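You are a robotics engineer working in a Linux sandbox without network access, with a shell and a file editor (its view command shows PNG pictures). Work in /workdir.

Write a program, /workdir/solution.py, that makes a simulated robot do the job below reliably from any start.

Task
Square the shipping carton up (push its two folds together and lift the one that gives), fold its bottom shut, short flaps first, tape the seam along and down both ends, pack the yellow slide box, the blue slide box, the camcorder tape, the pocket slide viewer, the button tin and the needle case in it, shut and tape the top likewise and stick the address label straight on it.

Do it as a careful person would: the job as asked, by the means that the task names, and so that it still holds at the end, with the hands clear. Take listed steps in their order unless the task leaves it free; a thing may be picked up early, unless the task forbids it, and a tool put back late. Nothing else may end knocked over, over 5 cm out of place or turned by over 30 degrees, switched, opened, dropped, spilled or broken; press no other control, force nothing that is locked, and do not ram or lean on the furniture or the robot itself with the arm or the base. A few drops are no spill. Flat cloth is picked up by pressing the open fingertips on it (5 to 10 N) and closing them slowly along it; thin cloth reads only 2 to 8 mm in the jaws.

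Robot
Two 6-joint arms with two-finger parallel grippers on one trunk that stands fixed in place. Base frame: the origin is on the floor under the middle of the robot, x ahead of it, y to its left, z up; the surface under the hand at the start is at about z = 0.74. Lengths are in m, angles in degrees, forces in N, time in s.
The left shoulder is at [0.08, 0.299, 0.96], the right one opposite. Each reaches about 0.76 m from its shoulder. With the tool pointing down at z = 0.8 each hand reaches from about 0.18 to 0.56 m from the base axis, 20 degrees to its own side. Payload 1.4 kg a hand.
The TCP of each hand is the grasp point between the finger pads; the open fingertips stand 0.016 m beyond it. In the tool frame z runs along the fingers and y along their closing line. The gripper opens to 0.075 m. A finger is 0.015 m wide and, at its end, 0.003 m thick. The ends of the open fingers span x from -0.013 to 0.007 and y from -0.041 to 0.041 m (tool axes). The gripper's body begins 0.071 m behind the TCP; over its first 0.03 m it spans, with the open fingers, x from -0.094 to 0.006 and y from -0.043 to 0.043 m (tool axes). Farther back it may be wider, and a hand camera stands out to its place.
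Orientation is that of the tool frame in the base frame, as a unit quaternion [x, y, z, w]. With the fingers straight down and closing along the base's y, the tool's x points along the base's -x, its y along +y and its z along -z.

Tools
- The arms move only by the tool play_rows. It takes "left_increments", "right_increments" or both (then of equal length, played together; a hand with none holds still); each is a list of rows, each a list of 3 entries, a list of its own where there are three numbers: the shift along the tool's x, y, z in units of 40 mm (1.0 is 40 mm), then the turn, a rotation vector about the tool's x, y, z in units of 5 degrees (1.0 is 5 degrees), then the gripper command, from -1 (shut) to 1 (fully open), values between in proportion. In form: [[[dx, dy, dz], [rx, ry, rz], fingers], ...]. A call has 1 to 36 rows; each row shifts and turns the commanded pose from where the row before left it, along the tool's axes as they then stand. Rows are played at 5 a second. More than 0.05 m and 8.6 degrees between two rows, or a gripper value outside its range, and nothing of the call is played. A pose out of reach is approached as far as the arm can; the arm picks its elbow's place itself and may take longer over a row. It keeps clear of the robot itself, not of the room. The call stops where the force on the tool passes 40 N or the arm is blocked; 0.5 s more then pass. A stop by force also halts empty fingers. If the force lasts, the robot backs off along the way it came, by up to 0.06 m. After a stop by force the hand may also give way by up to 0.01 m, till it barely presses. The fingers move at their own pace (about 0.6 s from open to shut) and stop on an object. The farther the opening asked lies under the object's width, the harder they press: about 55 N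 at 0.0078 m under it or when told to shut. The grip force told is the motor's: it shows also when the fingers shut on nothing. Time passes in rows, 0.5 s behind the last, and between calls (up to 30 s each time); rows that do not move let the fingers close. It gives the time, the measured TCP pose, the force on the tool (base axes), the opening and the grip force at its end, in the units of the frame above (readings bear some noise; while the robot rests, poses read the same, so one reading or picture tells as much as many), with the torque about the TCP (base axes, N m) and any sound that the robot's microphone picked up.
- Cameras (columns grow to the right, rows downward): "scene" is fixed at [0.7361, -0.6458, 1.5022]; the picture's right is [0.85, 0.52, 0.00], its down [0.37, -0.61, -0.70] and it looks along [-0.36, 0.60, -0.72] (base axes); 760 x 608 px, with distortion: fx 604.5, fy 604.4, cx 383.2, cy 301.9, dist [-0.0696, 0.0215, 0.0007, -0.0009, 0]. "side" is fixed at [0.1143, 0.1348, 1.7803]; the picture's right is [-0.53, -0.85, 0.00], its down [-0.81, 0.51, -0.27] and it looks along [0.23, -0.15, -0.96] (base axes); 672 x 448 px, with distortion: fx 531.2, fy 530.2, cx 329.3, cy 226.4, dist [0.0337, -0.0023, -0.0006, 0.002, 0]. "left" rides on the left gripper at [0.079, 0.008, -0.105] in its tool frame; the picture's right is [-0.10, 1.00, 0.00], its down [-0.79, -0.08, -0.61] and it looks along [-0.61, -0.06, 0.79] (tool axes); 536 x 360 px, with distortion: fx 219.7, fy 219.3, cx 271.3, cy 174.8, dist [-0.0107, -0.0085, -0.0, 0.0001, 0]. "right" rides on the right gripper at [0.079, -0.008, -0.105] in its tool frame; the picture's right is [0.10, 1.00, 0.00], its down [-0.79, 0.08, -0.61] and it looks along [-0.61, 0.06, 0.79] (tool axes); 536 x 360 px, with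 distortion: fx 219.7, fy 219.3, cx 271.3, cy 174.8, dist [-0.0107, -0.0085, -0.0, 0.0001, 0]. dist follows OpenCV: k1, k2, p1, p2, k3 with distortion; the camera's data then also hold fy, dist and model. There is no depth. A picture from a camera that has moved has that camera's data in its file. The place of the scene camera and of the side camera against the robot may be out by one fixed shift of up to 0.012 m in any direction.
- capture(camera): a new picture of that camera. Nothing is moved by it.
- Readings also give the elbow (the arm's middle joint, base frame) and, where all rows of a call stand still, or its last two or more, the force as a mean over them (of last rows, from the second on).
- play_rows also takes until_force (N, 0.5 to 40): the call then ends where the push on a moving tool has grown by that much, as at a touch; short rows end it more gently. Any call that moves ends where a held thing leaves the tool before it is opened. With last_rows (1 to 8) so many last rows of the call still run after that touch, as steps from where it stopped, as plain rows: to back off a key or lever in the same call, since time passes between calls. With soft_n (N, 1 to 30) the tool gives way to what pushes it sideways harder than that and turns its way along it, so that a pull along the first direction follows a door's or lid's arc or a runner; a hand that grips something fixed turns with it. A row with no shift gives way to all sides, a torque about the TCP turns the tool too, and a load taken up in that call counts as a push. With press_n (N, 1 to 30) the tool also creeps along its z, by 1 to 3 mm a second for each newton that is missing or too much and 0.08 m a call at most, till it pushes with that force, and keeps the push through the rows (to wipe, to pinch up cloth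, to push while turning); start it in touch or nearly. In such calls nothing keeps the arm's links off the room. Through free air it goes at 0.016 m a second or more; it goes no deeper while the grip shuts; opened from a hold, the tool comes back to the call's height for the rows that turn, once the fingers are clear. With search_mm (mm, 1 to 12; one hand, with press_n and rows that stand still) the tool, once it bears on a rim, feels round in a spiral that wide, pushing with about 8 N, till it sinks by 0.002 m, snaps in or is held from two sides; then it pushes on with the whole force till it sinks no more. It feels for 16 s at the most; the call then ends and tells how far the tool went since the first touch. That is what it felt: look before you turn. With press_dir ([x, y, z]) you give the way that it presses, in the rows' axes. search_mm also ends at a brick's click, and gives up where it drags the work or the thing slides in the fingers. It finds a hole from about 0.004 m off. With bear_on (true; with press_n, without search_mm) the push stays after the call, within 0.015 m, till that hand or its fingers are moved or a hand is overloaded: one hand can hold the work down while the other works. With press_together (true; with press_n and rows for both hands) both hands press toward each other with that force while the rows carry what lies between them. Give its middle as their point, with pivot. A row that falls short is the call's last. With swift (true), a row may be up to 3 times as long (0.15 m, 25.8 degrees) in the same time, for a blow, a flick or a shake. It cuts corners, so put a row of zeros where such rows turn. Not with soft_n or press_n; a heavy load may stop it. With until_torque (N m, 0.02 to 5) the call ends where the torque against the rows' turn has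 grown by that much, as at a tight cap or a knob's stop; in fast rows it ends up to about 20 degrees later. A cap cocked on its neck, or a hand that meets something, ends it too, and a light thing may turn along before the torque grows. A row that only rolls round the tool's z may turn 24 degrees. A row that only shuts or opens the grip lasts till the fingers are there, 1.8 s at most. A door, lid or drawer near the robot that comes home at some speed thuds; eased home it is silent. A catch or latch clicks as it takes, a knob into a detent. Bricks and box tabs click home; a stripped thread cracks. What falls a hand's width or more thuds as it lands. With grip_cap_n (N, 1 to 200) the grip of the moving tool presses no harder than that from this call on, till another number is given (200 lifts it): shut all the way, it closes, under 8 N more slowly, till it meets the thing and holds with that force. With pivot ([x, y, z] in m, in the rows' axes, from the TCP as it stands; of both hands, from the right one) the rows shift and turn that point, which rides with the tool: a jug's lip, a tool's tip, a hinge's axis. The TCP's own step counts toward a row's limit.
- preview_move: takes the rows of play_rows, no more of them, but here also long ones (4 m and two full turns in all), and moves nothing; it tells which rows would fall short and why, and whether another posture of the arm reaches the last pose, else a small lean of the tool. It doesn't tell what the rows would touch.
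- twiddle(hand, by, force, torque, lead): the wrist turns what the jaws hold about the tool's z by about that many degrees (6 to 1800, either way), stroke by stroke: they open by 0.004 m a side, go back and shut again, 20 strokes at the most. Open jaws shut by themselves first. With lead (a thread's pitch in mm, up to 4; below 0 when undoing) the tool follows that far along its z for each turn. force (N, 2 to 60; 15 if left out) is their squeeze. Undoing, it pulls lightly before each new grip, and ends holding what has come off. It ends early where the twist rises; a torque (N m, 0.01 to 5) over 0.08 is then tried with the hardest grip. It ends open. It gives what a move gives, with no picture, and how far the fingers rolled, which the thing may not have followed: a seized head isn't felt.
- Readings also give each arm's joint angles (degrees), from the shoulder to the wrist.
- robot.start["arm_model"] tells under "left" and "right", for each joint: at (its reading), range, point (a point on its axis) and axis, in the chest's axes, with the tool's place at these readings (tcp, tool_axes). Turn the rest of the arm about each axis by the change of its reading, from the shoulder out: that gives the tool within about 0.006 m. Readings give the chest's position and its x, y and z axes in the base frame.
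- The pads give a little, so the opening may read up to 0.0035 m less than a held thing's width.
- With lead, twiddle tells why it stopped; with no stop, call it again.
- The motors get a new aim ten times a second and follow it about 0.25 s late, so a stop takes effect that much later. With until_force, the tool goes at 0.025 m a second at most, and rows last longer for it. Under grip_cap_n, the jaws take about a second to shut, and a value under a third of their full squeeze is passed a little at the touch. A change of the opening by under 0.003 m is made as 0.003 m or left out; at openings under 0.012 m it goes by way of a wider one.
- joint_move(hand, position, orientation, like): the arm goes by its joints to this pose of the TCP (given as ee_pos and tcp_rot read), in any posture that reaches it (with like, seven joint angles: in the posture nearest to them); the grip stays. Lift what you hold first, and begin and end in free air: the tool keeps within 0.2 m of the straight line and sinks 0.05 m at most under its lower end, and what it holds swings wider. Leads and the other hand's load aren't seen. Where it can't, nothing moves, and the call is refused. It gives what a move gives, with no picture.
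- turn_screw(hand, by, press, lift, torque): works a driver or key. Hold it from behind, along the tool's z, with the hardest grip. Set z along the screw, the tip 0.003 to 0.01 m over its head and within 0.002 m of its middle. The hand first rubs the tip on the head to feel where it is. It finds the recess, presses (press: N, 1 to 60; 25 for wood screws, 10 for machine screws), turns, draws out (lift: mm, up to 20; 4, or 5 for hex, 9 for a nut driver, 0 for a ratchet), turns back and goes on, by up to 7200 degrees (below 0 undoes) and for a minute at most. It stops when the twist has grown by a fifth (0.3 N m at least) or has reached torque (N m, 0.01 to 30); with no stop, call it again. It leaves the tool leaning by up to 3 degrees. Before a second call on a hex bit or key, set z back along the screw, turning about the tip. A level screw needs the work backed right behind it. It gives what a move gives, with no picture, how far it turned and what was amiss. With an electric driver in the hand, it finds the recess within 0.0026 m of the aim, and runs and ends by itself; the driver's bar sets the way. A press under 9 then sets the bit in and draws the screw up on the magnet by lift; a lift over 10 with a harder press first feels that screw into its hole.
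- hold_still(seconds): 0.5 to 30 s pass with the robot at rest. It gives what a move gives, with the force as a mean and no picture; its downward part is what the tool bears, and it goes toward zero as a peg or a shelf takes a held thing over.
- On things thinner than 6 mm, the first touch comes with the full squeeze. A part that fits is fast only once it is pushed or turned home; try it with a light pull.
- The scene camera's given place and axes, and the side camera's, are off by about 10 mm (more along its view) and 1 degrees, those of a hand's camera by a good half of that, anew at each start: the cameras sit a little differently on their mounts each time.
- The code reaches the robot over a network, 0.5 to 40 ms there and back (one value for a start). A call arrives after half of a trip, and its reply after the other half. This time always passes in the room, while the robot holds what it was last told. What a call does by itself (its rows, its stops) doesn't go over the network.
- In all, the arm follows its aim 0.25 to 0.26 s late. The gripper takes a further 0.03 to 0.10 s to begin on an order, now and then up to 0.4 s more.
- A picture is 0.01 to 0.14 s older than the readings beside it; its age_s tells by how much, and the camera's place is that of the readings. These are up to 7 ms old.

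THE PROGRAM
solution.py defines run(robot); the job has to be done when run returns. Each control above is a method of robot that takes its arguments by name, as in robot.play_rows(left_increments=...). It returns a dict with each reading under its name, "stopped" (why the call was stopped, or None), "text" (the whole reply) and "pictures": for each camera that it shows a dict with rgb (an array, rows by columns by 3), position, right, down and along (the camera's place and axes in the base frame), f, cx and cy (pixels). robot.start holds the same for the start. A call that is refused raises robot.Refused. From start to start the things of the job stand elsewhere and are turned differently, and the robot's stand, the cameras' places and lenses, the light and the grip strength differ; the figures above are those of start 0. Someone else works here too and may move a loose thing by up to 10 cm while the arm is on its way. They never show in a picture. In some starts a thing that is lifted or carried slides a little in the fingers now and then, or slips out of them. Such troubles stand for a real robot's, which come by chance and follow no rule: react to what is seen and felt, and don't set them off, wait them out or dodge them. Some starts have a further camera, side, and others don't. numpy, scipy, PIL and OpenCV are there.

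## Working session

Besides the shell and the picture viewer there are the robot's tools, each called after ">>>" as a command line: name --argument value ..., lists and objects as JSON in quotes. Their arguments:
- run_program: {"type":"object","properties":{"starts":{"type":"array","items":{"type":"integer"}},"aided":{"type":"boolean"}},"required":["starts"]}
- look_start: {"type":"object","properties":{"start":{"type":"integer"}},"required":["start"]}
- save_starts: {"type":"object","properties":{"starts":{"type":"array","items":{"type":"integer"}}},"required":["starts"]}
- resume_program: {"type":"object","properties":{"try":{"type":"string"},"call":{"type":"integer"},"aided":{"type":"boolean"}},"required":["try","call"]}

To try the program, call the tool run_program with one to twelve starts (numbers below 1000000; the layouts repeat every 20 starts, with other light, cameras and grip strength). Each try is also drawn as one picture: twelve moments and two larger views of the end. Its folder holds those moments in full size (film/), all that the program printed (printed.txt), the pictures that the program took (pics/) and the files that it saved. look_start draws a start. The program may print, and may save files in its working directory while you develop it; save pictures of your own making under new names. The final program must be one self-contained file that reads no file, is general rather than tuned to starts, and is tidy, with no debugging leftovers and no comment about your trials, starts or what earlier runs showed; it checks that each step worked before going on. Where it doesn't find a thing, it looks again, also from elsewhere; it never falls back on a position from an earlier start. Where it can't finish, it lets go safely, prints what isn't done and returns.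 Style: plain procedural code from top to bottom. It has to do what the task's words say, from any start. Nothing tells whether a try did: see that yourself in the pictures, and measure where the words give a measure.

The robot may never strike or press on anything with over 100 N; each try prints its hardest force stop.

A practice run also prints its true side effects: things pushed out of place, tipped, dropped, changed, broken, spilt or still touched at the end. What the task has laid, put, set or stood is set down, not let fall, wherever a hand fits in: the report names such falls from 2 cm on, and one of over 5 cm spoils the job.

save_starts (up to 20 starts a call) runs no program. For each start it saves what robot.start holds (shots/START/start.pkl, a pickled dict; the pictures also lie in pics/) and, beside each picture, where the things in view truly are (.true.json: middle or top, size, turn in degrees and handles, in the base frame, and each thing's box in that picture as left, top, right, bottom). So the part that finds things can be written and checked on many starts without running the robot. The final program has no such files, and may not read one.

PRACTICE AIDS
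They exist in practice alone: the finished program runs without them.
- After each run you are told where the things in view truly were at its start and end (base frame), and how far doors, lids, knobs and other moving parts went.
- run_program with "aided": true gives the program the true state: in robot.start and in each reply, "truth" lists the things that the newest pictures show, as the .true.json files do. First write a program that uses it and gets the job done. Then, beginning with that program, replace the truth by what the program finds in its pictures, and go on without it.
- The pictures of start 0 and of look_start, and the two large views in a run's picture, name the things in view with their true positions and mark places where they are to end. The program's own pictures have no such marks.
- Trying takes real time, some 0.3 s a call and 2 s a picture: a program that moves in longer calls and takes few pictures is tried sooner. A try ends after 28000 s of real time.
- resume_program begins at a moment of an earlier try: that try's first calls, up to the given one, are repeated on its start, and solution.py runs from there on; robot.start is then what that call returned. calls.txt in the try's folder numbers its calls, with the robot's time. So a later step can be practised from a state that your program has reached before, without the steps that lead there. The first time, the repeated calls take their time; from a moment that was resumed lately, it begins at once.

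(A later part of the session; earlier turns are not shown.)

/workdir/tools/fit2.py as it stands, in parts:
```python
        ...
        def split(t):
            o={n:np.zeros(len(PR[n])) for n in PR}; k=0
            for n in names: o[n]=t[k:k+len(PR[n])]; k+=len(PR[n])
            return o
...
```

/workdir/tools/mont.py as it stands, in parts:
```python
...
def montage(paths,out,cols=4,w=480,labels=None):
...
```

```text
truly, at the start (base frame, m): shipping carton middle [0.31, 0.155, 0.751], turned -90.0 degrees; yellow slide box middle [0.486, 0.177, 0.764], turned -36.0 degrees; shipping carton inside top [0.268, 0.155, 0.827], turned -90.0 degrees; blue slide box middle [0.474, 0.506, 0.764], turned -25.0 degrees; camcorder tape middle [0.343, 0.413, 0.758], turned 58.0 degrees; pocket slide viewer middle [0.23, 0.34, 0.766], turned -90.0 degrees; button tin middle [0.254, 0.453, 0.762], turned 85.0 degrees; needle case middle [0.29, 0.526, 0.754], turned 1.0 degrees; address label middle [0.415, -0.345, 0.824], turned -90.0 degrees; shipping carton back bottom flap middle [0.224, 0.005, 0.76], turned to 0.0 degrees (shut 90.0, open 0.0); shipping carton back wall middle [0.31, 0.005, 0.76], turned to 178.0 degrees (shut 90.0, open 0.0); shipping carton right bottom flap middle [0.228, -0.03, 0.753], turned to -0.0 degrees (shut 90.0, open 0.0); shipping carton right wall middle [0.31, -0.03, 0.753], turned to 2.0 degrees (shut 90.0, open 0.0); packing board middle [0.34, 0.05, 0.744], turned -90.0 degrees; shipping carton back top flap middle [0.396, 0.005, 0.76], turned to 0.0 degrees (shut 90.0, open 0.0); shipping carton front bottom flap middle [0.224, 0.155, 0.751], turned to 0.0 degrees (shut 90.0, open 0.0)
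truly, at the end (base frame, m): shipping carton middle [0.404, 0.083, 0.799], turned -60.0 degrees; yellow slide box middle [0.37, 0.067, 0.769], turned -59.0 degrees; shipping carton inside top [0.338, 0.045, 0.757], turned -60.0 degrees; blue slide box middle [0.308, 0.034, 0.769], turned -62.0 degrees; camcorder tape middle [0.357, 0.059, 0.793], turned -62.0 degrees; pocket slide viewer middle [0.408, 0.009, 0.773], turned 117.0 degrees; button tin middle [0.344, -0.03, 0.769], turned -57.0 degrees; needle case middle [0.308, 0.031, 0.794], turned -62.0 degrees; address label middle [0.331, 0.049, 0.849], turned 30.0 degrees; shipping carton left top flap middle [0.301, 0.109, 0.843], turned to 89.9 degrees (shut 90.0, open 0.0); shipping carton left wall middle [0.282, 0.142, 0.799], turned to 89.7 degrees (shut 90.0, open 0.0); red tape gun middle [0.351, -0.205, 0.778], turned 4.0 degrees; shipping carton front top flap middle [0.371, 0.065, 0.847], turned to 90.2 degrees (shut 90.0, open 0.0); label feeder middle [0.441, -0.345, 0.786], turned -90.0 degrees; shipping carton back top flap middle [0.304, 0.026, 0.847], turned to 90.2 degrees (shut 90.0, open 0.0); shipping carton left bottom flap middle [0.301, 0.109, 0.754], turned to 89.7 degrees (shut 90.0, open 0.0)
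truly, parts that move: shipping carton back bottom flap turns from 90 (shut) to 0 (open) degrees: 0 at the start, -5.4 to 90 on the way, 90 at the end; shipping carton back wall turns from 90 (shut) to 0 (open) degrees: 178 at the start, 89.3 to 178 on the way, 90.3 at the end; shipping carton right bottom flap turns from 90 (shut) to 0 (open) degrees: -0 at the start, -0 to 105.6 on the way, 89.8 at the end; shipping carton right wall turns from 90 (shut) to 0 (open) degrees: 2 at the start, 2 to 135 on the way, 89.7 at the end; shipping carton back top flap turns from 90 (shut) to 0 (open) degrees: 0 at the start, -4.8 to 90.4 on the way, 90.2 at the end; shipping carton front bottom flap turns from 90 (shut) to 0 (open) degrees: 0 at the start, -5.2 to 90.3 on the way, 90 at the end; shipping carton left bottom flap turns from 90 (shut) to 0 (open) degrees: 0 at the start, 0 to 111 on the way, 89.7 at the end; shipping carton left wall turns from 90 (shut) to 0 (open) degrees: 2 at the start, 2 to 135 on the way, 89.7 at the end

start 7705: the program ran to its end; ended at 581 s after 464 calls; force stops 0; side effects: none; picture: runs/079_start7705/film.png
truly, at the start (base frame, m): shipping carton middle [0.319, 0.183, 0.751], turned -91.0 degrees; yellow slide box middle [0.465, 0.392, 0.764], turned 36.0 degrees; shipping carton inside top [0.276, 0.183, 0.827], turned -91.0 degrees; blue slide box middle [0.486, 0.513, 0.764], turned 94.0 degrees; camcorder tape middle [0.328, 0.344, 0.758], turned -135.0 degrees; pocket slide viewer middle [0.24, 0.369, 0.766], turned -91.0 degrees; button tin middle [0.241, 0.457, 0.762], turned -91.0 degrees; needle case middle [0.329, 0.513, 0.759], turned -12.0 degrees; address label middle [0.418, -0.318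, 0.824], turned -91.0 degrees; shipping carton back bottom flap middle [0.231, 0.034, 0.76], turned to 0.0 degrees (shut 90.0, open 0.0); shipping carton back wall middle [0.317, 0.033, 0.76], turned to 178.0 degrees (shut 90.0, open 0.0); packing board middle [0.347, 0.077, 0.744], turned -91.0 degrees; shipping carton back top flap middle [0.403, 0.032, 0.76], turned to 0.0 degrees (shut 90.0, open 0.0); shipping carton front bottom flap middle [0.232, 0.184, 0.751], turned to 0.0 degrees (shut 90.0, open 0.0); shipping carton left bottom flap middle [0.236, 0.219, 0.757], turned to 0.0 degrees (shut 90.0, open 0.0); shipping carton left wall middle [0.319, 0.218, 0.757], turned to 2.0 degrees (shut 90.0, open 0.0)
truly, at the end (base frame, m): shipping carton middle [0.498, -0.05, 0.904], turned -117.0 degrees; yellow slide box middle [0.465, 0.392, 0.764], turned 36.0 degrees; shipping carton inside top [0.535, -0.069, 0.828], turned -117.0 degrees; blue slide box middle [0.486, 0.513, 0.764], turned 94.0 degrees; camcorder tape middle [0.341, 0.418, 0.758], turned -136.0 degrees; pocket slide viewer middle [0.24, 0.368, 0.766], turned -91.0 degrees; button tin middle [0.241, 0.456, 0.762], turned -91.0 degrees; needle case middle [0.329, 0.513, 0.759], turned -12.0 degrees; address label middle [0.418, -0.318, 0.824], turned -91.0 degrees; red tape gun middle [0.265, -0.363, 0.778], turned 70.0 degrees; shipping carton right top flap middle [0.374, -0.114, 0.828], turned to 0.5 degrees (shut 90.0, open 0.0); label feeder middle [0.444, -0.319, 0.786], turned -91.0 degrees; shipping carton right wall middle [0.447, -0.151, 0.827], turned to 89.0 degrees (shut 90.0, open 0.0); shipping carton front top flap middle [0.42, -0.011, 0.904], turned to 0.8 degrees (shut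 90.0, open 0.0); shipping carton right bottom flap middle [0.504, -0.137, 0.827], turned to 89.9 degrees (shut 90.0, open 0.0); shipping carton left top flap middle [0.473, 0.086, 0.827], turned to -0.5 degrees (shut 90.0, open 0.0)
truly, parts that move: shipping carton back bottom flap turns from 90 (shut) to 0 (open) degrees: 0 at the start, -3.1 to 89.7 on the way, 89.7 at the end; shipping carton back wall turns from 90 (shut) to 0 (open) degrees: 178 at the start, 45 to 178 on the way, 91 at the end; shipping carton back top flap turns from 90 (shut) to 0 (open) degrees: 0 at the start, -1.6 to 0.9 on the way, 0.9 at the end; shipping carton front bottom flap turns from 90 (shut) to 0 (open) degrees: 0 at the start, -5.7 to 90.3 on the way, 90.2 at the end; shipping carton left bottom flap turns from 90 (shut) to 0 (open) degrees: 0 at the start, 0 to 109.5 on the way, 89.9 at the end; shipping carton left wall turns from 90 (shut) to 0 (open) degrees: 2 at the start, 2 to 135 on the way, 89 at the end; shipping carton left top flap turns from 90 (shut) to 0 (open) degrees: 0 at the start, -0.9 to 1.4 on the way, -0.5 at the end; shipping carton front top flap turns from 90 (shut) to 0 (open) degrees: 0 at the start, -1.9 to 1.9 on the way, 0.8 at the end
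Stopped: the carton keeps slipping from between the hands. Not done: turn the carton over, pack the goods, fold the top shut, tape the top, stick the label on, put the tape gun back.

start 7806: the program ran to its end; ended at 1131 s after 899 calls; force stops 0; side effects: none; picture: runs/079_start7806/film.png
truly, at the start (base frame, m): shipping carton middle [0.308, 0.103, 0.751], turned -90.0 degrees; yellow slide box middle [0.425, 0.264, 0.764], turned 59.0 degrees; shipping carton inside top [0.266, 0.103, 0.827], turned -90.0 degrees; blue slide box middle [0.525, 0.421, 0.762], turned 90.0 degrees; camcorder tape middle [0.333, 0.289, 0.758], turned 0.0 degrees; pocket slide viewer middle [0.228, 0.288, 0.766], turned -90.0 degrees; button tin middle [0.228, 0.376, 0.762], turned -90.0 degrees; needle case middle [0.33, 0.405, 0.759], turned -23.0 degrees; address label middle [0.414, -0.396, 0.824], turned -90.0 degrees; shipping carton back wall middle [0.308, -0.046, 0.76], turned to 178.0 degrees (shut 90.0, open 0.0); shipping carton back bottom flap middle [0.222, -0.047, 0.76], turned to 0.0 degrees (shut 90.0, open 0.0); shipping carton right wall middle [0.308, -0.082, 0.753], turned to 2.0 degrees (shut 90.0, open 0.0); packing board middle [0.338, -0.001, 0.744], turned -90.0 degrees; shipping carton right bottom flap middle [0.226, -0.082, 0.753], turned to -0.0 degrees (shut 90.0, open 0.0); shipping carton back top flap middle [0.395, -0.046, 0.76], turned to 0.0 degrees (shut 90.0, open 0.0); shipping carton front bottom flap middle [0.222, 0.103, 0.751], turned to 0.0 degrees (shut 90.0, open 0.0)
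truly, at the end (base frame, m): shipping carton middle [0.457, 0.037, 0.799], turned -67.0 degrees; yellow slide box middle [0.419, 0.022, 0.769], turned -64.0 degrees; shipping carton inside top [0.386, 0.007, 0.757], turned -67.0 degrees; blue slide box middle [0.355, -0.01, 0.769], turned -65.0 degrees; camcorder tape middle [0.407, 0.015, 0.793], turned -67.0 degrees; pocket slide viewer middle [0.45, -0.047, 0.773], turned -164.0 degrees; button tin middle [0.383, -0.077, 0.769], turned 101.0 degrees; needle case middle [0.355, -0.014, 0.794], turned -67.0 degrees; address label middle [0.385, 0.005, 0.849], turned 23.0 degrees; red tape gun middle [0.351, -0.256, 0.778], turned 5.0 degrees; shipping carton left top flap middle [0.36, 0.073, 0.843], turned to 89.7 degrees (shut 90.0, open 0.0); shipping carton left wall middle [0.344, 0.107, 0.799], turned to 87.4 degrees (shut 90.0, open 0.0); label feeder middle [0.44, -0.397, 0.786], turned -90.0 degrees; shipping carton right top flap middle [0.414, -0.064, 0.843], turned to 89.7 degrees (shut 90.0, open 0.0); shipping carton right wall middle [0.43, -0.099, 0.799], turned to 87.4 degrees (shut 90.0, open 0.0); shipping carton back top flap middle [0.353, -0.014, 0.847], turned to 89.8 degrees (shut 90.0, open 0.0)
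truly, parts that move: shipping carton back wall turns from 90 (shut) to 0 (open) degrees: 178 at the start, 45 to 178 on the way, 92.6 at the end; shipping carton back bottom flap turns from 90 (shut) to 0 (open) degrees: 0 at the start, -5.1 to 90.3 on the way, 90 at the end; shipping carton right wall turns from 90 (shut) to 0 (open) degrees: 2 at the start, 2 to 135 on the way, 87.4 at the end; shipping carton right bottom flap turns from 90 (shut) to 0 (open) degrees: -0 at the start, -0 to 105.1 on the way, 89.7 at the end; shipping carton back top flap turns from 90 (shut) to 0 (open) degrees: 0 at the start, -4.5 to 90.3 on the way, 89.8 at the end; shipping carton front bottom flap turns from 90 (shut) to 0 (open) degrees: 0 at the start, -4.8 to 90.3 on the way, 90 at the end; shipping carton left wall turns from 90 (shut) to 0 (open) degrees: 2 at the start, 2 to 135 on the way, 87.4 at the end; shipping carton left bottom flap turns from 90 (shut) to 0 (open) degrees: 0 at the start, 0 to 100.7 on the way, 89.7 at the end

start 7907: the program ran to its end; ended at 1130 s after 916 calls; force stops 0; side effects: none; picture: runs/079_start7907/film.png
truly, at the start (base frame, m): shipping carton middle [0.311, 0.124, 0.751], turned -89.0 degrees; yellow slide box middle [0.489, 0.277, 0.764], turned 142.0 degrees; shipping carton inside top [0.269, 0.124, 0.827], turned -89.0 degrees; blue slide box middle [0.529, 0.453, 0.762], turned -1.0 degrees; camcorder tape middle [0.371, 0.315, 0.758], turned -50.0 degrees; pocket slide viewer middle [0.263, 0.388, 0.766], turned 94.0 degrees; button tin middle [0.249, 0.476, 0.762], turned 178.0 degrees; needle case middle [0.335, 0.474, 0.759], turned -92.0 degrees; address label middle [0.421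, -0.375, 0.824], turned -89.0 degrees; shipping carton back wall middle [0.313, -0.026, 0.76], turned to 178.0 degrees (shut 90.0, open 0.0); shipping carton back bottom flap middle [0.226, -0.027, 0.76], turned to 0.0 degrees (shut 90.0, open 0.0); shipping carton right wall middle [0.313, -0.061, 0.753], turned to 2.0 degrees (shut 90.0, open 0.0); shipping carton right bottom flap middle [0.231, -0.062, 0.753], turned to -0.0 degrees (shut 90.0, open 0.0); packing board middle [0.342, 0.02, 0.744], turned -89.0 degrees; shipping carton front bottom flap middle [0.225, 0.123, 0.751], turned to 0.0 degrees (shut 90.0, open 0.0); shipping carton back top flap middle [0.399, -0.025, 0.76], turned to 0.0 degrees (shut 90.0, open 0.0)
truly, at the end (base frame, m): shipping carton middle [0.438, 0.055, 0.799], turned -61.0 degrees; shipping carton inside top [0.371, 0.019, 0.757], turned -61.0 degrees; blue slide box middle [0.344, -0.004, 0.769], turned -63.0 degrees; pocket slide viewer middle [0.442, -0.025, 0.773], turned -65.0 degrees; button tin middle [0.379, -0.063, 0.769], turned 9.0 degrees; needle case middle [0.339, 0.007, 0.794], turned 118.0 degrees; address label middle [0.371, 0.008, 0.85], turned 29.0 degrees; shipping carton left top flap middle [0.338, 0.082, 0.843], turned to 89.8 degrees (shut 90.0, open 0.0); red tape gun middle [0.361, -0.235, 0.778], turned 5.0 degrees; shipping carton left wall middle [0.319, 0.114, 0.799], turned to 87.6 degrees (shut 90.0, open 0.0); label feeder middle [0.447, -0.375, 0.786], turned -89.0 degrees; shipping carton front top flap middle [0.405, 0.037, 0.847], turned to 90.0 degrees (shut 90.0, open 0.0); shipping carton right top flap middle [0.406, -0.049, 0.843], turned to 89.8 degrees (shut 90.0, open 0.0);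 shipping carton back top flap middle [0.34, -0.005, 0.847], turned to 90.1 degrees (shut 90.0, open 0.0); shipping carton right wall middle [0.426, -0.082, 0.799], turned to 87.6 degrees (shut 90.0, open 0.0); shipping carton back wall middle [0.306, -0.023, 0.799], turned to 92.4 degrees (shut 90.0, open 0.0)
truly, parts that move: shipping carton back wall turns from 90 (shut) to 0 (open) degrees: 178 at the start, 87.2 to 178 on the way, 92.4 at the end; shipping carton back bottom flap turns from 90 (shut) to 0 (open) degrees: 0 at the start, -2.6 to 90 on the way, 90 at the end; shipping carton right wall turns from 90 (shut) to 0 (open) degrees: 2 at the start, 2 to 135 on the way, 87.6 at the end; shipping carton right bottom flap turns from 90 (shut) to 0 (open) degrees: -0 at the start, -0 to 104.1 on the way, 89.7 at the end; shipping carton front bottom flap turns from 90 (shut) to 0 (open) degrees: 0 at the start, -5.2 to 90.3 on the way, 90 at the end; shipping carton back top flap turns from 90 (shut) to 0 (open) degrees: 0 at the start, -5.1 to 90.3 on the way, 90.1 at the end; shipping carton left wall turns from 90 (shut) to 0 (open) degrees: 2 at the start, 2 to 135 on the way, 87.6 at the end; shipping carton left bottom flap turns from 90 (shut) to 0 (open) degrees: 0 at the start, 0 to 119.8 on the way, 89.7 at the end

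start 8009: the program ran to its end; ended at 1152 s after 900 calls; force stops 0; side effects: none; picture: runs/079_start8009/film.png
truly, at the start (base frame, m): shipping carton middle [0.31, 0.06, 0.751], turned -91.0 degrees; yellow slide box middle [0.472, 0.221, 0.764], turned -101.0 degrees; shipping carton inside top [0.268, 0.06, 0.827], turned -91.0 degrees; blue slide box middle [0.51, 0.383, 0.764], turned -109.0 degrees; camcorder tape middle [0.323, 0.24, 0.758], turned 172.0 degrees; pocket slide viewer middle [0.232, 0.246, 0.766], turned -91.0 degrees; button tin middle [0.234, 0.334, 0.762], turned -91.0 degrees; needle case middle [0.332, 0.409, 0.759], turned -121.0 degrees; address label middle [0.408, -0.441, 0.824], turned -91.0 degrees; shipping carton back bottom flap middle [0.222, -0.089, 0.76], turned to 0.0 degrees (shut 90.0, open 0.0); shipping carton back wall middle [0.308, -0.09, 0.76], turned to 178.0 degrees (shut 90.0, open 0.0); shipping carton front bottom flap middle [0.224, 0.061, 0.751], turned to 0.0 degrees (shut 90.0, open 0.0); shipping carton left bottom flap middle [0.228, 0.096, 0.757], turned to 0.0 degrees (shut 90.0, open 0.0); packing board middle [0.339, -0.045, 0.744], turned -91.0 degrees; shipping carton left wall middle [0.31, 0.095, 0.757], turned to 2.0 degrees (shut 90.0, open 0.0); shipping carton right bottom flap middle [0.225, -0.124, 0.753], turned to -0.0 degrees (shut 90.0, open 0.0)
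truly, at the end (base frame, m): shipping carton middle [0.477, -0.014, 0.799], turned -51.0 degrees; yellow slide box middle [0.443, -0.036, 0.769], turned 131.0 degrees; shipping carton inside top [0.417, -0.061, 0.757], turned -51.0 degrees; blue slide box middle [0.387, -0.082, 0.769], turned 129.0 degrees; camcorder tape middle [0.428, -0.045, 0.794], turned 130.0 degrees; pocket slide viewer middle [0.495, -0.093, 0.773], turned -47.0 degrees; button tin middle [0.435, -0.139, 0.769], turned 119.0 degrees; needle case middle [0.384, -0.082, 0.794], turned 127.0 degrees; address label middle [0.407, -0.062, 0.849], turned 40.0 degrees; red tape gun middle [0.353, -0.296, 0.778], turned 4.0 degrees; shipping carton back top flap middle [0.388, -0.087, 0.847], turned to 90.2 degrees (shut 90.0, open 0.0); shipping carton back wall middle [0.358, -0.111, 0.799], turned to 90.7 degrees (shut 90.0, open 0.0); label feeder middle [0.434, -0.442, 0.786], turned -91.0 degrees; shipping carton right top flap middle [0.463, -0.12, 0.843], turned to 89.9 degrees (shut 90.0, open 0.0); shipping carton left top flap middle [0.372, -0.004, 0.843], turned to 89.9 degrees (shut 90.0, open 0.0); shipping carton left wall middle [0.347, 0.025, 0.799], turned to 89.3 degrees (shut 90.0, open 0.0)
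truly, parts that move: shipping carton back bottom flap turns from 90 (shut) to 0 (open) degrees: 0 at the start, -4.5 to 90 on the way, 90 at the end; shipping carton back wall turns from 90 (shut) to 0 (open) degrees: 178 at the start, 45 to 178 on the way, 90.7 at the end; shipping carton front bottom flap turns from 90 (shut) to 0 (open) degrees: 0 at the start, -4.8 to 90.3 on the way, 89.8 at the end; shipping carton left bottom flap turns from 90 (shut) to 0 (open) degrees: 0 at the start, 0 to 112 on the way, 89.7 at the end; shipping carton left wall turns from 90 (shut) to 0 (open) degrees: 2 at the start, 2 to 135 on the way, 89.3 at the end; shipping carton right bottom flap turns from 90 (shut) to 0 (open) degrees: -0 at the start, -0 to 102 on the way, 89.8 at the end; shipping carton right wall turns from 90 (shut) to 0 (open) degrees: 2 at the start, 2 to 135 on the way, 89.3 at the end; shipping carton left top flap turns from 90 (shut) to 0 (open) degrees: 0 at the start, 0 to 105.4 on the way, 89.9 at the end

start 8112: the program ran to its end; ended at 1141 s after 898 calls; force stops 0; side effects: none; picture: runs/079_start8112/film.png
truly, at the start (base frame, m): shipping carton middle [0.309, 0.173, 0.751], turned -91.0 degrees; yellow slide box middle [0.477, 0.408, 0.764], turned -57.0 degrees; shipping carton inside top [0.267, 0.174, 0.827], turned -91.0 degrees; blue slide box middle [0.51, 0.519, 0.764], turned -72.0 degrees; camcorder tape middle [0.368, 0.332, 0.758], turned -74.0 degrees; pocket slide viewer middle [0.231, 0.359, 0.766], turned -91.0 degrees; button tin middle [0.252, 0.509, 0.762], turned -47.0 degrees; needle case middle [0.337, 0.512, 0.759], turned 117.0 degrees; address label middle [0.408, -0.328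, 0.824], turned -91.0 degrees; shipping carton back wall middle [0.307, 0.024, 0.76], turned to 178.0 degrees (shut 90.0, open 0.0); shipping carton back bottom flap middle [0.221, 0.025, 0.76], turned to 0.0 degrees (shut 90.0, open 0.0); shipping carton right wall middle [0.306, -0.012, 0.753], turned to 2.0 degrees (shut 90.0, open 0.0); shipping carton right bottom flap middle [0.224, -0.011, 0.753], turned to -0.0 degrees (shut 90.0, open 0.0); packing board middle [0.337, 0.068, 0.744], turned -91.0 degrees; shipping carton back top flap middle [0.393, 0.023, 0.76], turned to 0.0 degrees (shut 90.0, open 0.0); shipping carton right top flap middle [0.389, -0.013, 0.753], turned to -0.0 degrees (shut 90.0, open 0.0)
truly, at the end (base frame, m): shipping carton middle [0.417, 0.105, 0.799], turned -67.0 degrees; yellow slide box middle [0.38, 0.088, 0.769], turned -64.0 degrees; shipping carton inside top [0.347, 0.075, 0.757], turned -67.0 degrees; blue slide box middle [0.316, 0.057, 0.769], turned 116.0 degrees; camcorder tape middle [0.37, 0.081, 0.793], turned -66.0 degrees; pocket slide viewer middle [0.413, 0.022, 0.773], turned 110.0 degrees; button tin middle [0.346, -0.007, 0.769], turned 154.0 degrees; needle case middle [0.317, 0.052, 0.794], turned -66.0 degrees; address label middle [0.347, 0.073, 0.849], turned 24.0 degrees; shipping carton left top flap middle [0.32, 0.14, 0.843], turned to 89.8 degrees (shut 90.0, open 0.0); shipping carton left wall middle [0.304, 0.175, 0.799], turned to 87.6 degrees (shut 90.0, open 0.0); shipping carton front top flap middle [0.382, 0.09, 0.847], turned to 89.9 degrees (shut 90.0, open 0.0); label feeder middle [0.434, -0.328, 0.786], turned -91.0 degrees; red tape gun middle [0.343, -0.187, 0.778], turned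 4.0 degrees; shipping carton back top flap middle [0.314, 0.054, 0.847], turned to 90.1 degrees (shut 90.0, open 0.0); shipping carton left bottom flap middle [0.32, 0.14, 0.754], turned to 89.7 degrees (shut 90.0, open 0.0)
truly, parts that move: shipping carton back wall turns from 90 (shut) to 0 (open) degrees: 178 at the start, 89 to 178 on the way, 92.4 at the end; shipping carton back bottom flap turns from 90 (shut) to 0 (open) degrees: 0 at the start, -2.5 to 90.3 on the way, 90 at the end; shipping carton right wall turns from 90 (shut) to 0 (open) degrees: 2 at the start, 2 to 135 on the way, 87.6 at the end; shipping carton right bottom flap turns from 90 (shut) to 0 (open) degrees: -0 at the start, -0 to 103.9 on the way, 89.8 at the end; shipping carton back top flap turns from 90 (shut) to 0 (open) degrees: 0 at the start, -4.9 to 90.3 on the way, 90.1 at the end; shipping carton right top flap turns from 90 (shut) to 0 (open) degrees: -0 at the start, -1.8 to 104.1 on the way, 89.8 at the end; shipping carton left bottom flap turns from 90 (shut) to 0 (open) degrees: 0 at the start, 0 to 104.7 on the way, 89.7 at the end; shipping carton left wall turns from 90 (shut) to 0 (open) degrees: 2 at the start, 2 to 135 on the way, 87.6 at the end
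```

```bash
cd /workdir; md5sum solution.py; ls runs/079_start7705 runs/079_start7705/film; ls runs/079_start7705/pics | tail -40; tail -45 runs/079_start7705/calls.txt | cut -c1-220
```

```text
31fb6f48047d1a9ae5eb3bf8cb0b9e04  solution.py
runs/079_start7705:
calls.txt
film
film.png
pics
printed.txt
solution.py

runs/079_start7705/film:
00_0s.png
01_51s.png
02_98s.png
03_132s.png
04_188s.png
05_249s.png
06_329s.png
07_391s.png
08_448s.png
09_513s.png
10_546s.png
11_581s.png
436_left.json
436_left.png
438_scene.json
438_scene.png
441_scene.json
441_scene.png
442_left.json
442_left.png
443_right.json
443_right.png
455_scene.json
455_scene.png
456_left.json
456_left.png
457_right.json
457_right.png
460_scene.json
460_scene.png
461_left.json
461_left.png
462_right.json
462_right.png
471_scene.json
471_scene.png
472_left.json
472_left.png
473_right.json
473_right.png
476_scene.json
476_scene.png
477_left.json
477_left.png
478_right.json
478_right.png
487_scene.json
487_scene.png
488_left.json
488_left.png
489_right.json
489_right.png
420 541.3 s play_rows
421 542.7 s play_rows
422 542.7 s capture
423 542.7 s capture
424 542.7 s capture
425 544.9 s play_rows
426 546.3 s play_rows
427 546.3 s capture
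428 546.3 s capture
429 546.4 s capture
430 547.5 s play_rows
431 548.2 s play_rows
432 548.9 s play_rows
433 549.6 s play_rows
434 551.1 s play_rows
435 553.4 s play_rows
436 554.5 s play_rows
437 555.8 s play_rows
438 555.8 s capture
439 555.9 s capture
440 555.9 s capture
441 558.5 s play_rows
442 559.8 s play_rows
443 559.8 s capture
444 559.9 s capture
445 559.9 s capture
446 561.2 s play_rows
447 561.9 s play_rows
448 562.6 s play_rows
449 563.3 s play_rows
450 564.0 s play_rows
451 565.4 s play_rows
452 566.5 s play_rows
453 568.2 s play_rows
454 568.2 s capture
455 568.2 s capture
456 568.2 s capture
457 570.1 s play_rows
458 571.4 s play_rows
459 572.5 s play_rows
460 573.6 s play_rows
461 575.9 s play_rows
462 577.0 s play_rows
463 578.4 s play_rows
464 580.5 s play_rows
```

View /workdir/runs/079_start7705/film.png

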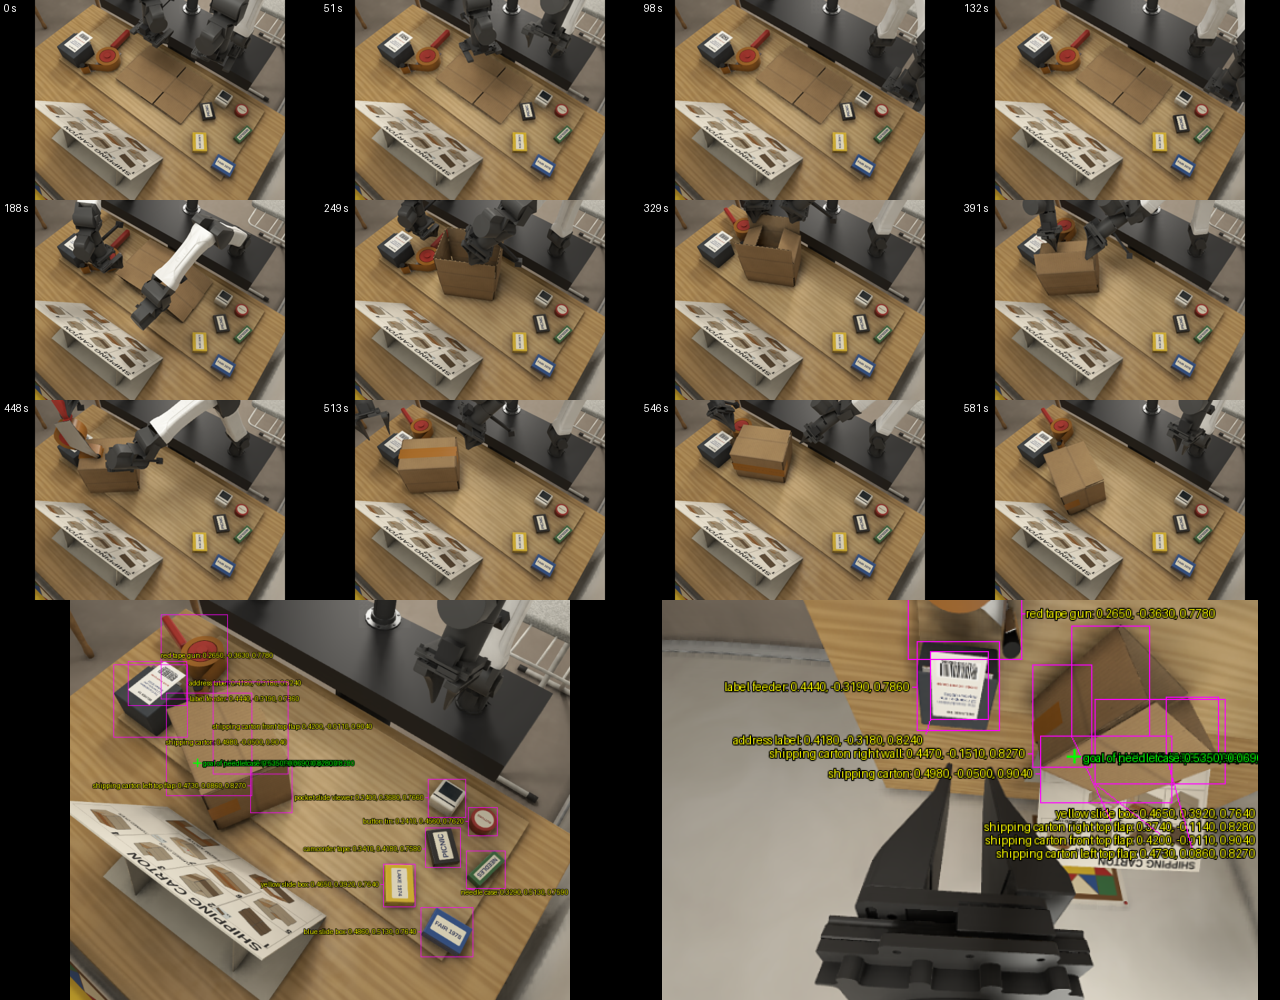

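```bash
cd /workdir && cat tools/mont.py && ls runs/079_start7705/pics/*.png | tail -28 && python3 - <<'EOF'
import cv2,glob,numpy as np
d='runs/079_start7705/pics/'
rows=[]
for n in (438,441,455,460,471,476,487):
    ims=[]
    for k,c in enumerate(('scene','left','right')):
        f=glob.glob(d+f'{n+k}_{c}.png')
        im=cv2.imread(f[0]) if f else np.zeros((10,10,3),np.uint8)
        im=cv2.resize(im,(420,300)); cv2.putText(im,str(n+k),(4,16),0,.6,(0,255,255),2); ims.append(im)
    rows.append(np.hstack(ims))
cv2.imwrite('v/m.png',np.vstack(rows[1:]))
EOF
sed -n 405,421p runs/079_start7705/calls.txt
```

```text
import sys,cv2,numpy as np
def montage(paths,out,cols=4,w=480,labels=None):
    ims=[]
    for i,p in enumerate(paths):
        im=cv2.imread(p) if isinstance(p,str) else p
        if im is None: continue
        h=int(im.shape[0]*w/im.shape[1])
        im=cv2.resize(im,(w,h),interpolation=cv2.INTER_AREA if w<im.shape[1] else cv2.INTER_CUBIC)
        cv2.putText(im,str(labels[i]) if labels else (p[-28:] if isinstance(p,str) else str(i)),(4,16),0,0.5,(0,255,255),1)
        ims.append(im)
    H=max(i.shape[0] for i in ims)
    ims=[np.pad(i,((0,H-i.shape[0]),(0,0),(0,0))) for i in ims]
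    while len(ims)%cols: ims.append(np.zeros_like(ims[0]))
    cv2.imwrite(out,np.vstack([np.hstack(ims[i:i+cols]) for i in range(0,len(ims),cols)]))
if __name__=='__main__':
    montage(sys.argv[4:],sys.argv[1],int(sys.argv[2]),int(sys.argv[3]))
runs/079_start7705/pics/353_scene.png
runs/079_start7705/pics/354_left.png
runs/079_start7705/pics/355_right.png
runs/079_start7705/pics/417_right.png
runs/079_start7705/pics/430_scene.png
runs/079_start7705/pics/431_left.png
runs/079_start7705/pics/432_right.png
runs/079_start7705/pics/434_left.png
runs/079_start7705/pics/436_left.png
runs/079_start7705/pics/438_scene.png
runs/079_start7705/pics/441_scene.png
runs/079_start7705/pics/442_left.png
runs/079_start7705/pics/443_right.png
runs/079_start7705/pics/455_scene.png
runs/079_start7705/pics/456_left.png
runs/079_start7705/pics/457_right.png
runs/079_start7705/pics/460_scene.png
runs/079_start7705/pics/461_left.png
runs/079_start7705/pics/462_right.png
runs/079_start7705/pics/471_scene.png
runs/079_start7705/pics/472_left.png
runs/079_start7705/pics/473_right.png
runs/079_start7705/pics/476_scene.png
runs/079_start7705/pics/477_left.png
runs/079_start7705/pics/478_right.png
runs/079_start7705/pics/487_scene.png
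runs/079_start7705/pics/488_left.png
runs/079_start7705/pics/489_right.png
405 519.9 s capture
406 527.9 s play_rows
407 530.1 s play_rows
408 530.1 s capture
409 530.1 s capture
410 530.1 s capture
411 531.2 s play_rows
412 531.9 s play_rows
413 532.6 s play_rows
414 533.3 s play_rows
415 534.0 s play_rows
416 534.8 s play_rows
417 536.1 s play_rows
418 538.4 s play_rows
419 540.1 s play_rows
420 541.3 s play_rows
421 542.7 s play_rows
```

View /workdir/v/m.png

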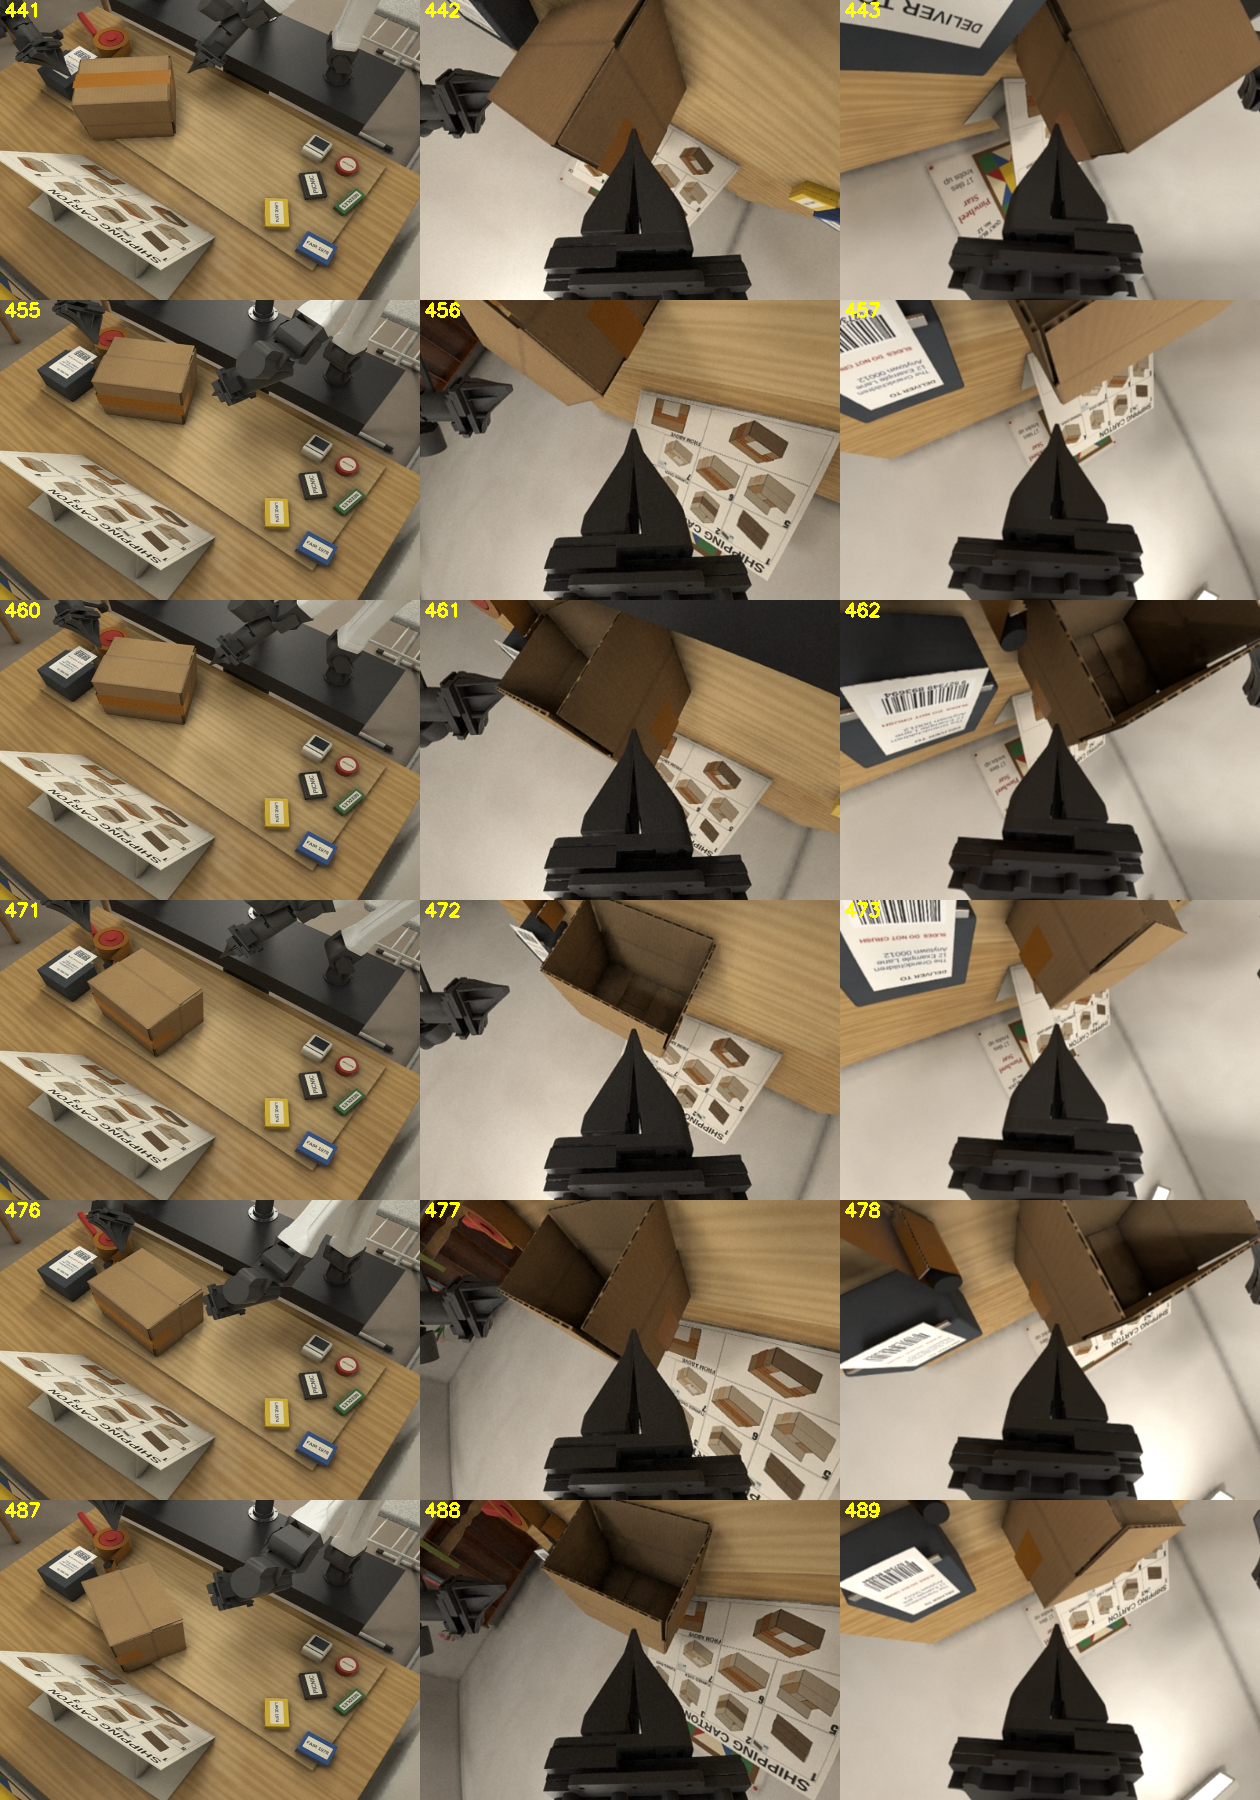

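```bash
cd /workdir && cat > tools/ends.py <<'EOF'
import sys,glob,cv2,numpy as np
sys.path.insert(0,'/workdir/tools')
from mont import montage
ims=[];lab=[]
for d in sorted(glob.glob(f'/workdir/runs/{sys.argv[1]}_*')):
    f=sorted(glob.glob(d+'/film/*.png'))[-1]; ims.append(cv2.imread(f)); lab.append(d.split('start')[-1])
montage(ims,'/workdir/v/m.png',3,600,lab)
EOF
python3 tools/ends.py 079; wc -c runs/079_*/printed.txt
```

```text
  0 runs/079_start7008/printed.txt
  0 runs/079_start7113/printed.txt
  0 runs/079_start7210/printed.txt
  0 runs/079_start7300/printed.txt
  0 runs/079_start7402/printed.txt
  0 runs/079_start7503/printed.txt
  0 runs/079_start7604/printed.txt
183 runs/079_start7705/printed.txt
  0 runs/079_start7806/printed.txt
  0 runs/079_start7907/printed.txt
  0 runs/079_start8009/printed.txt
  0 runs/079_start8112/printed.txt
183 total
```

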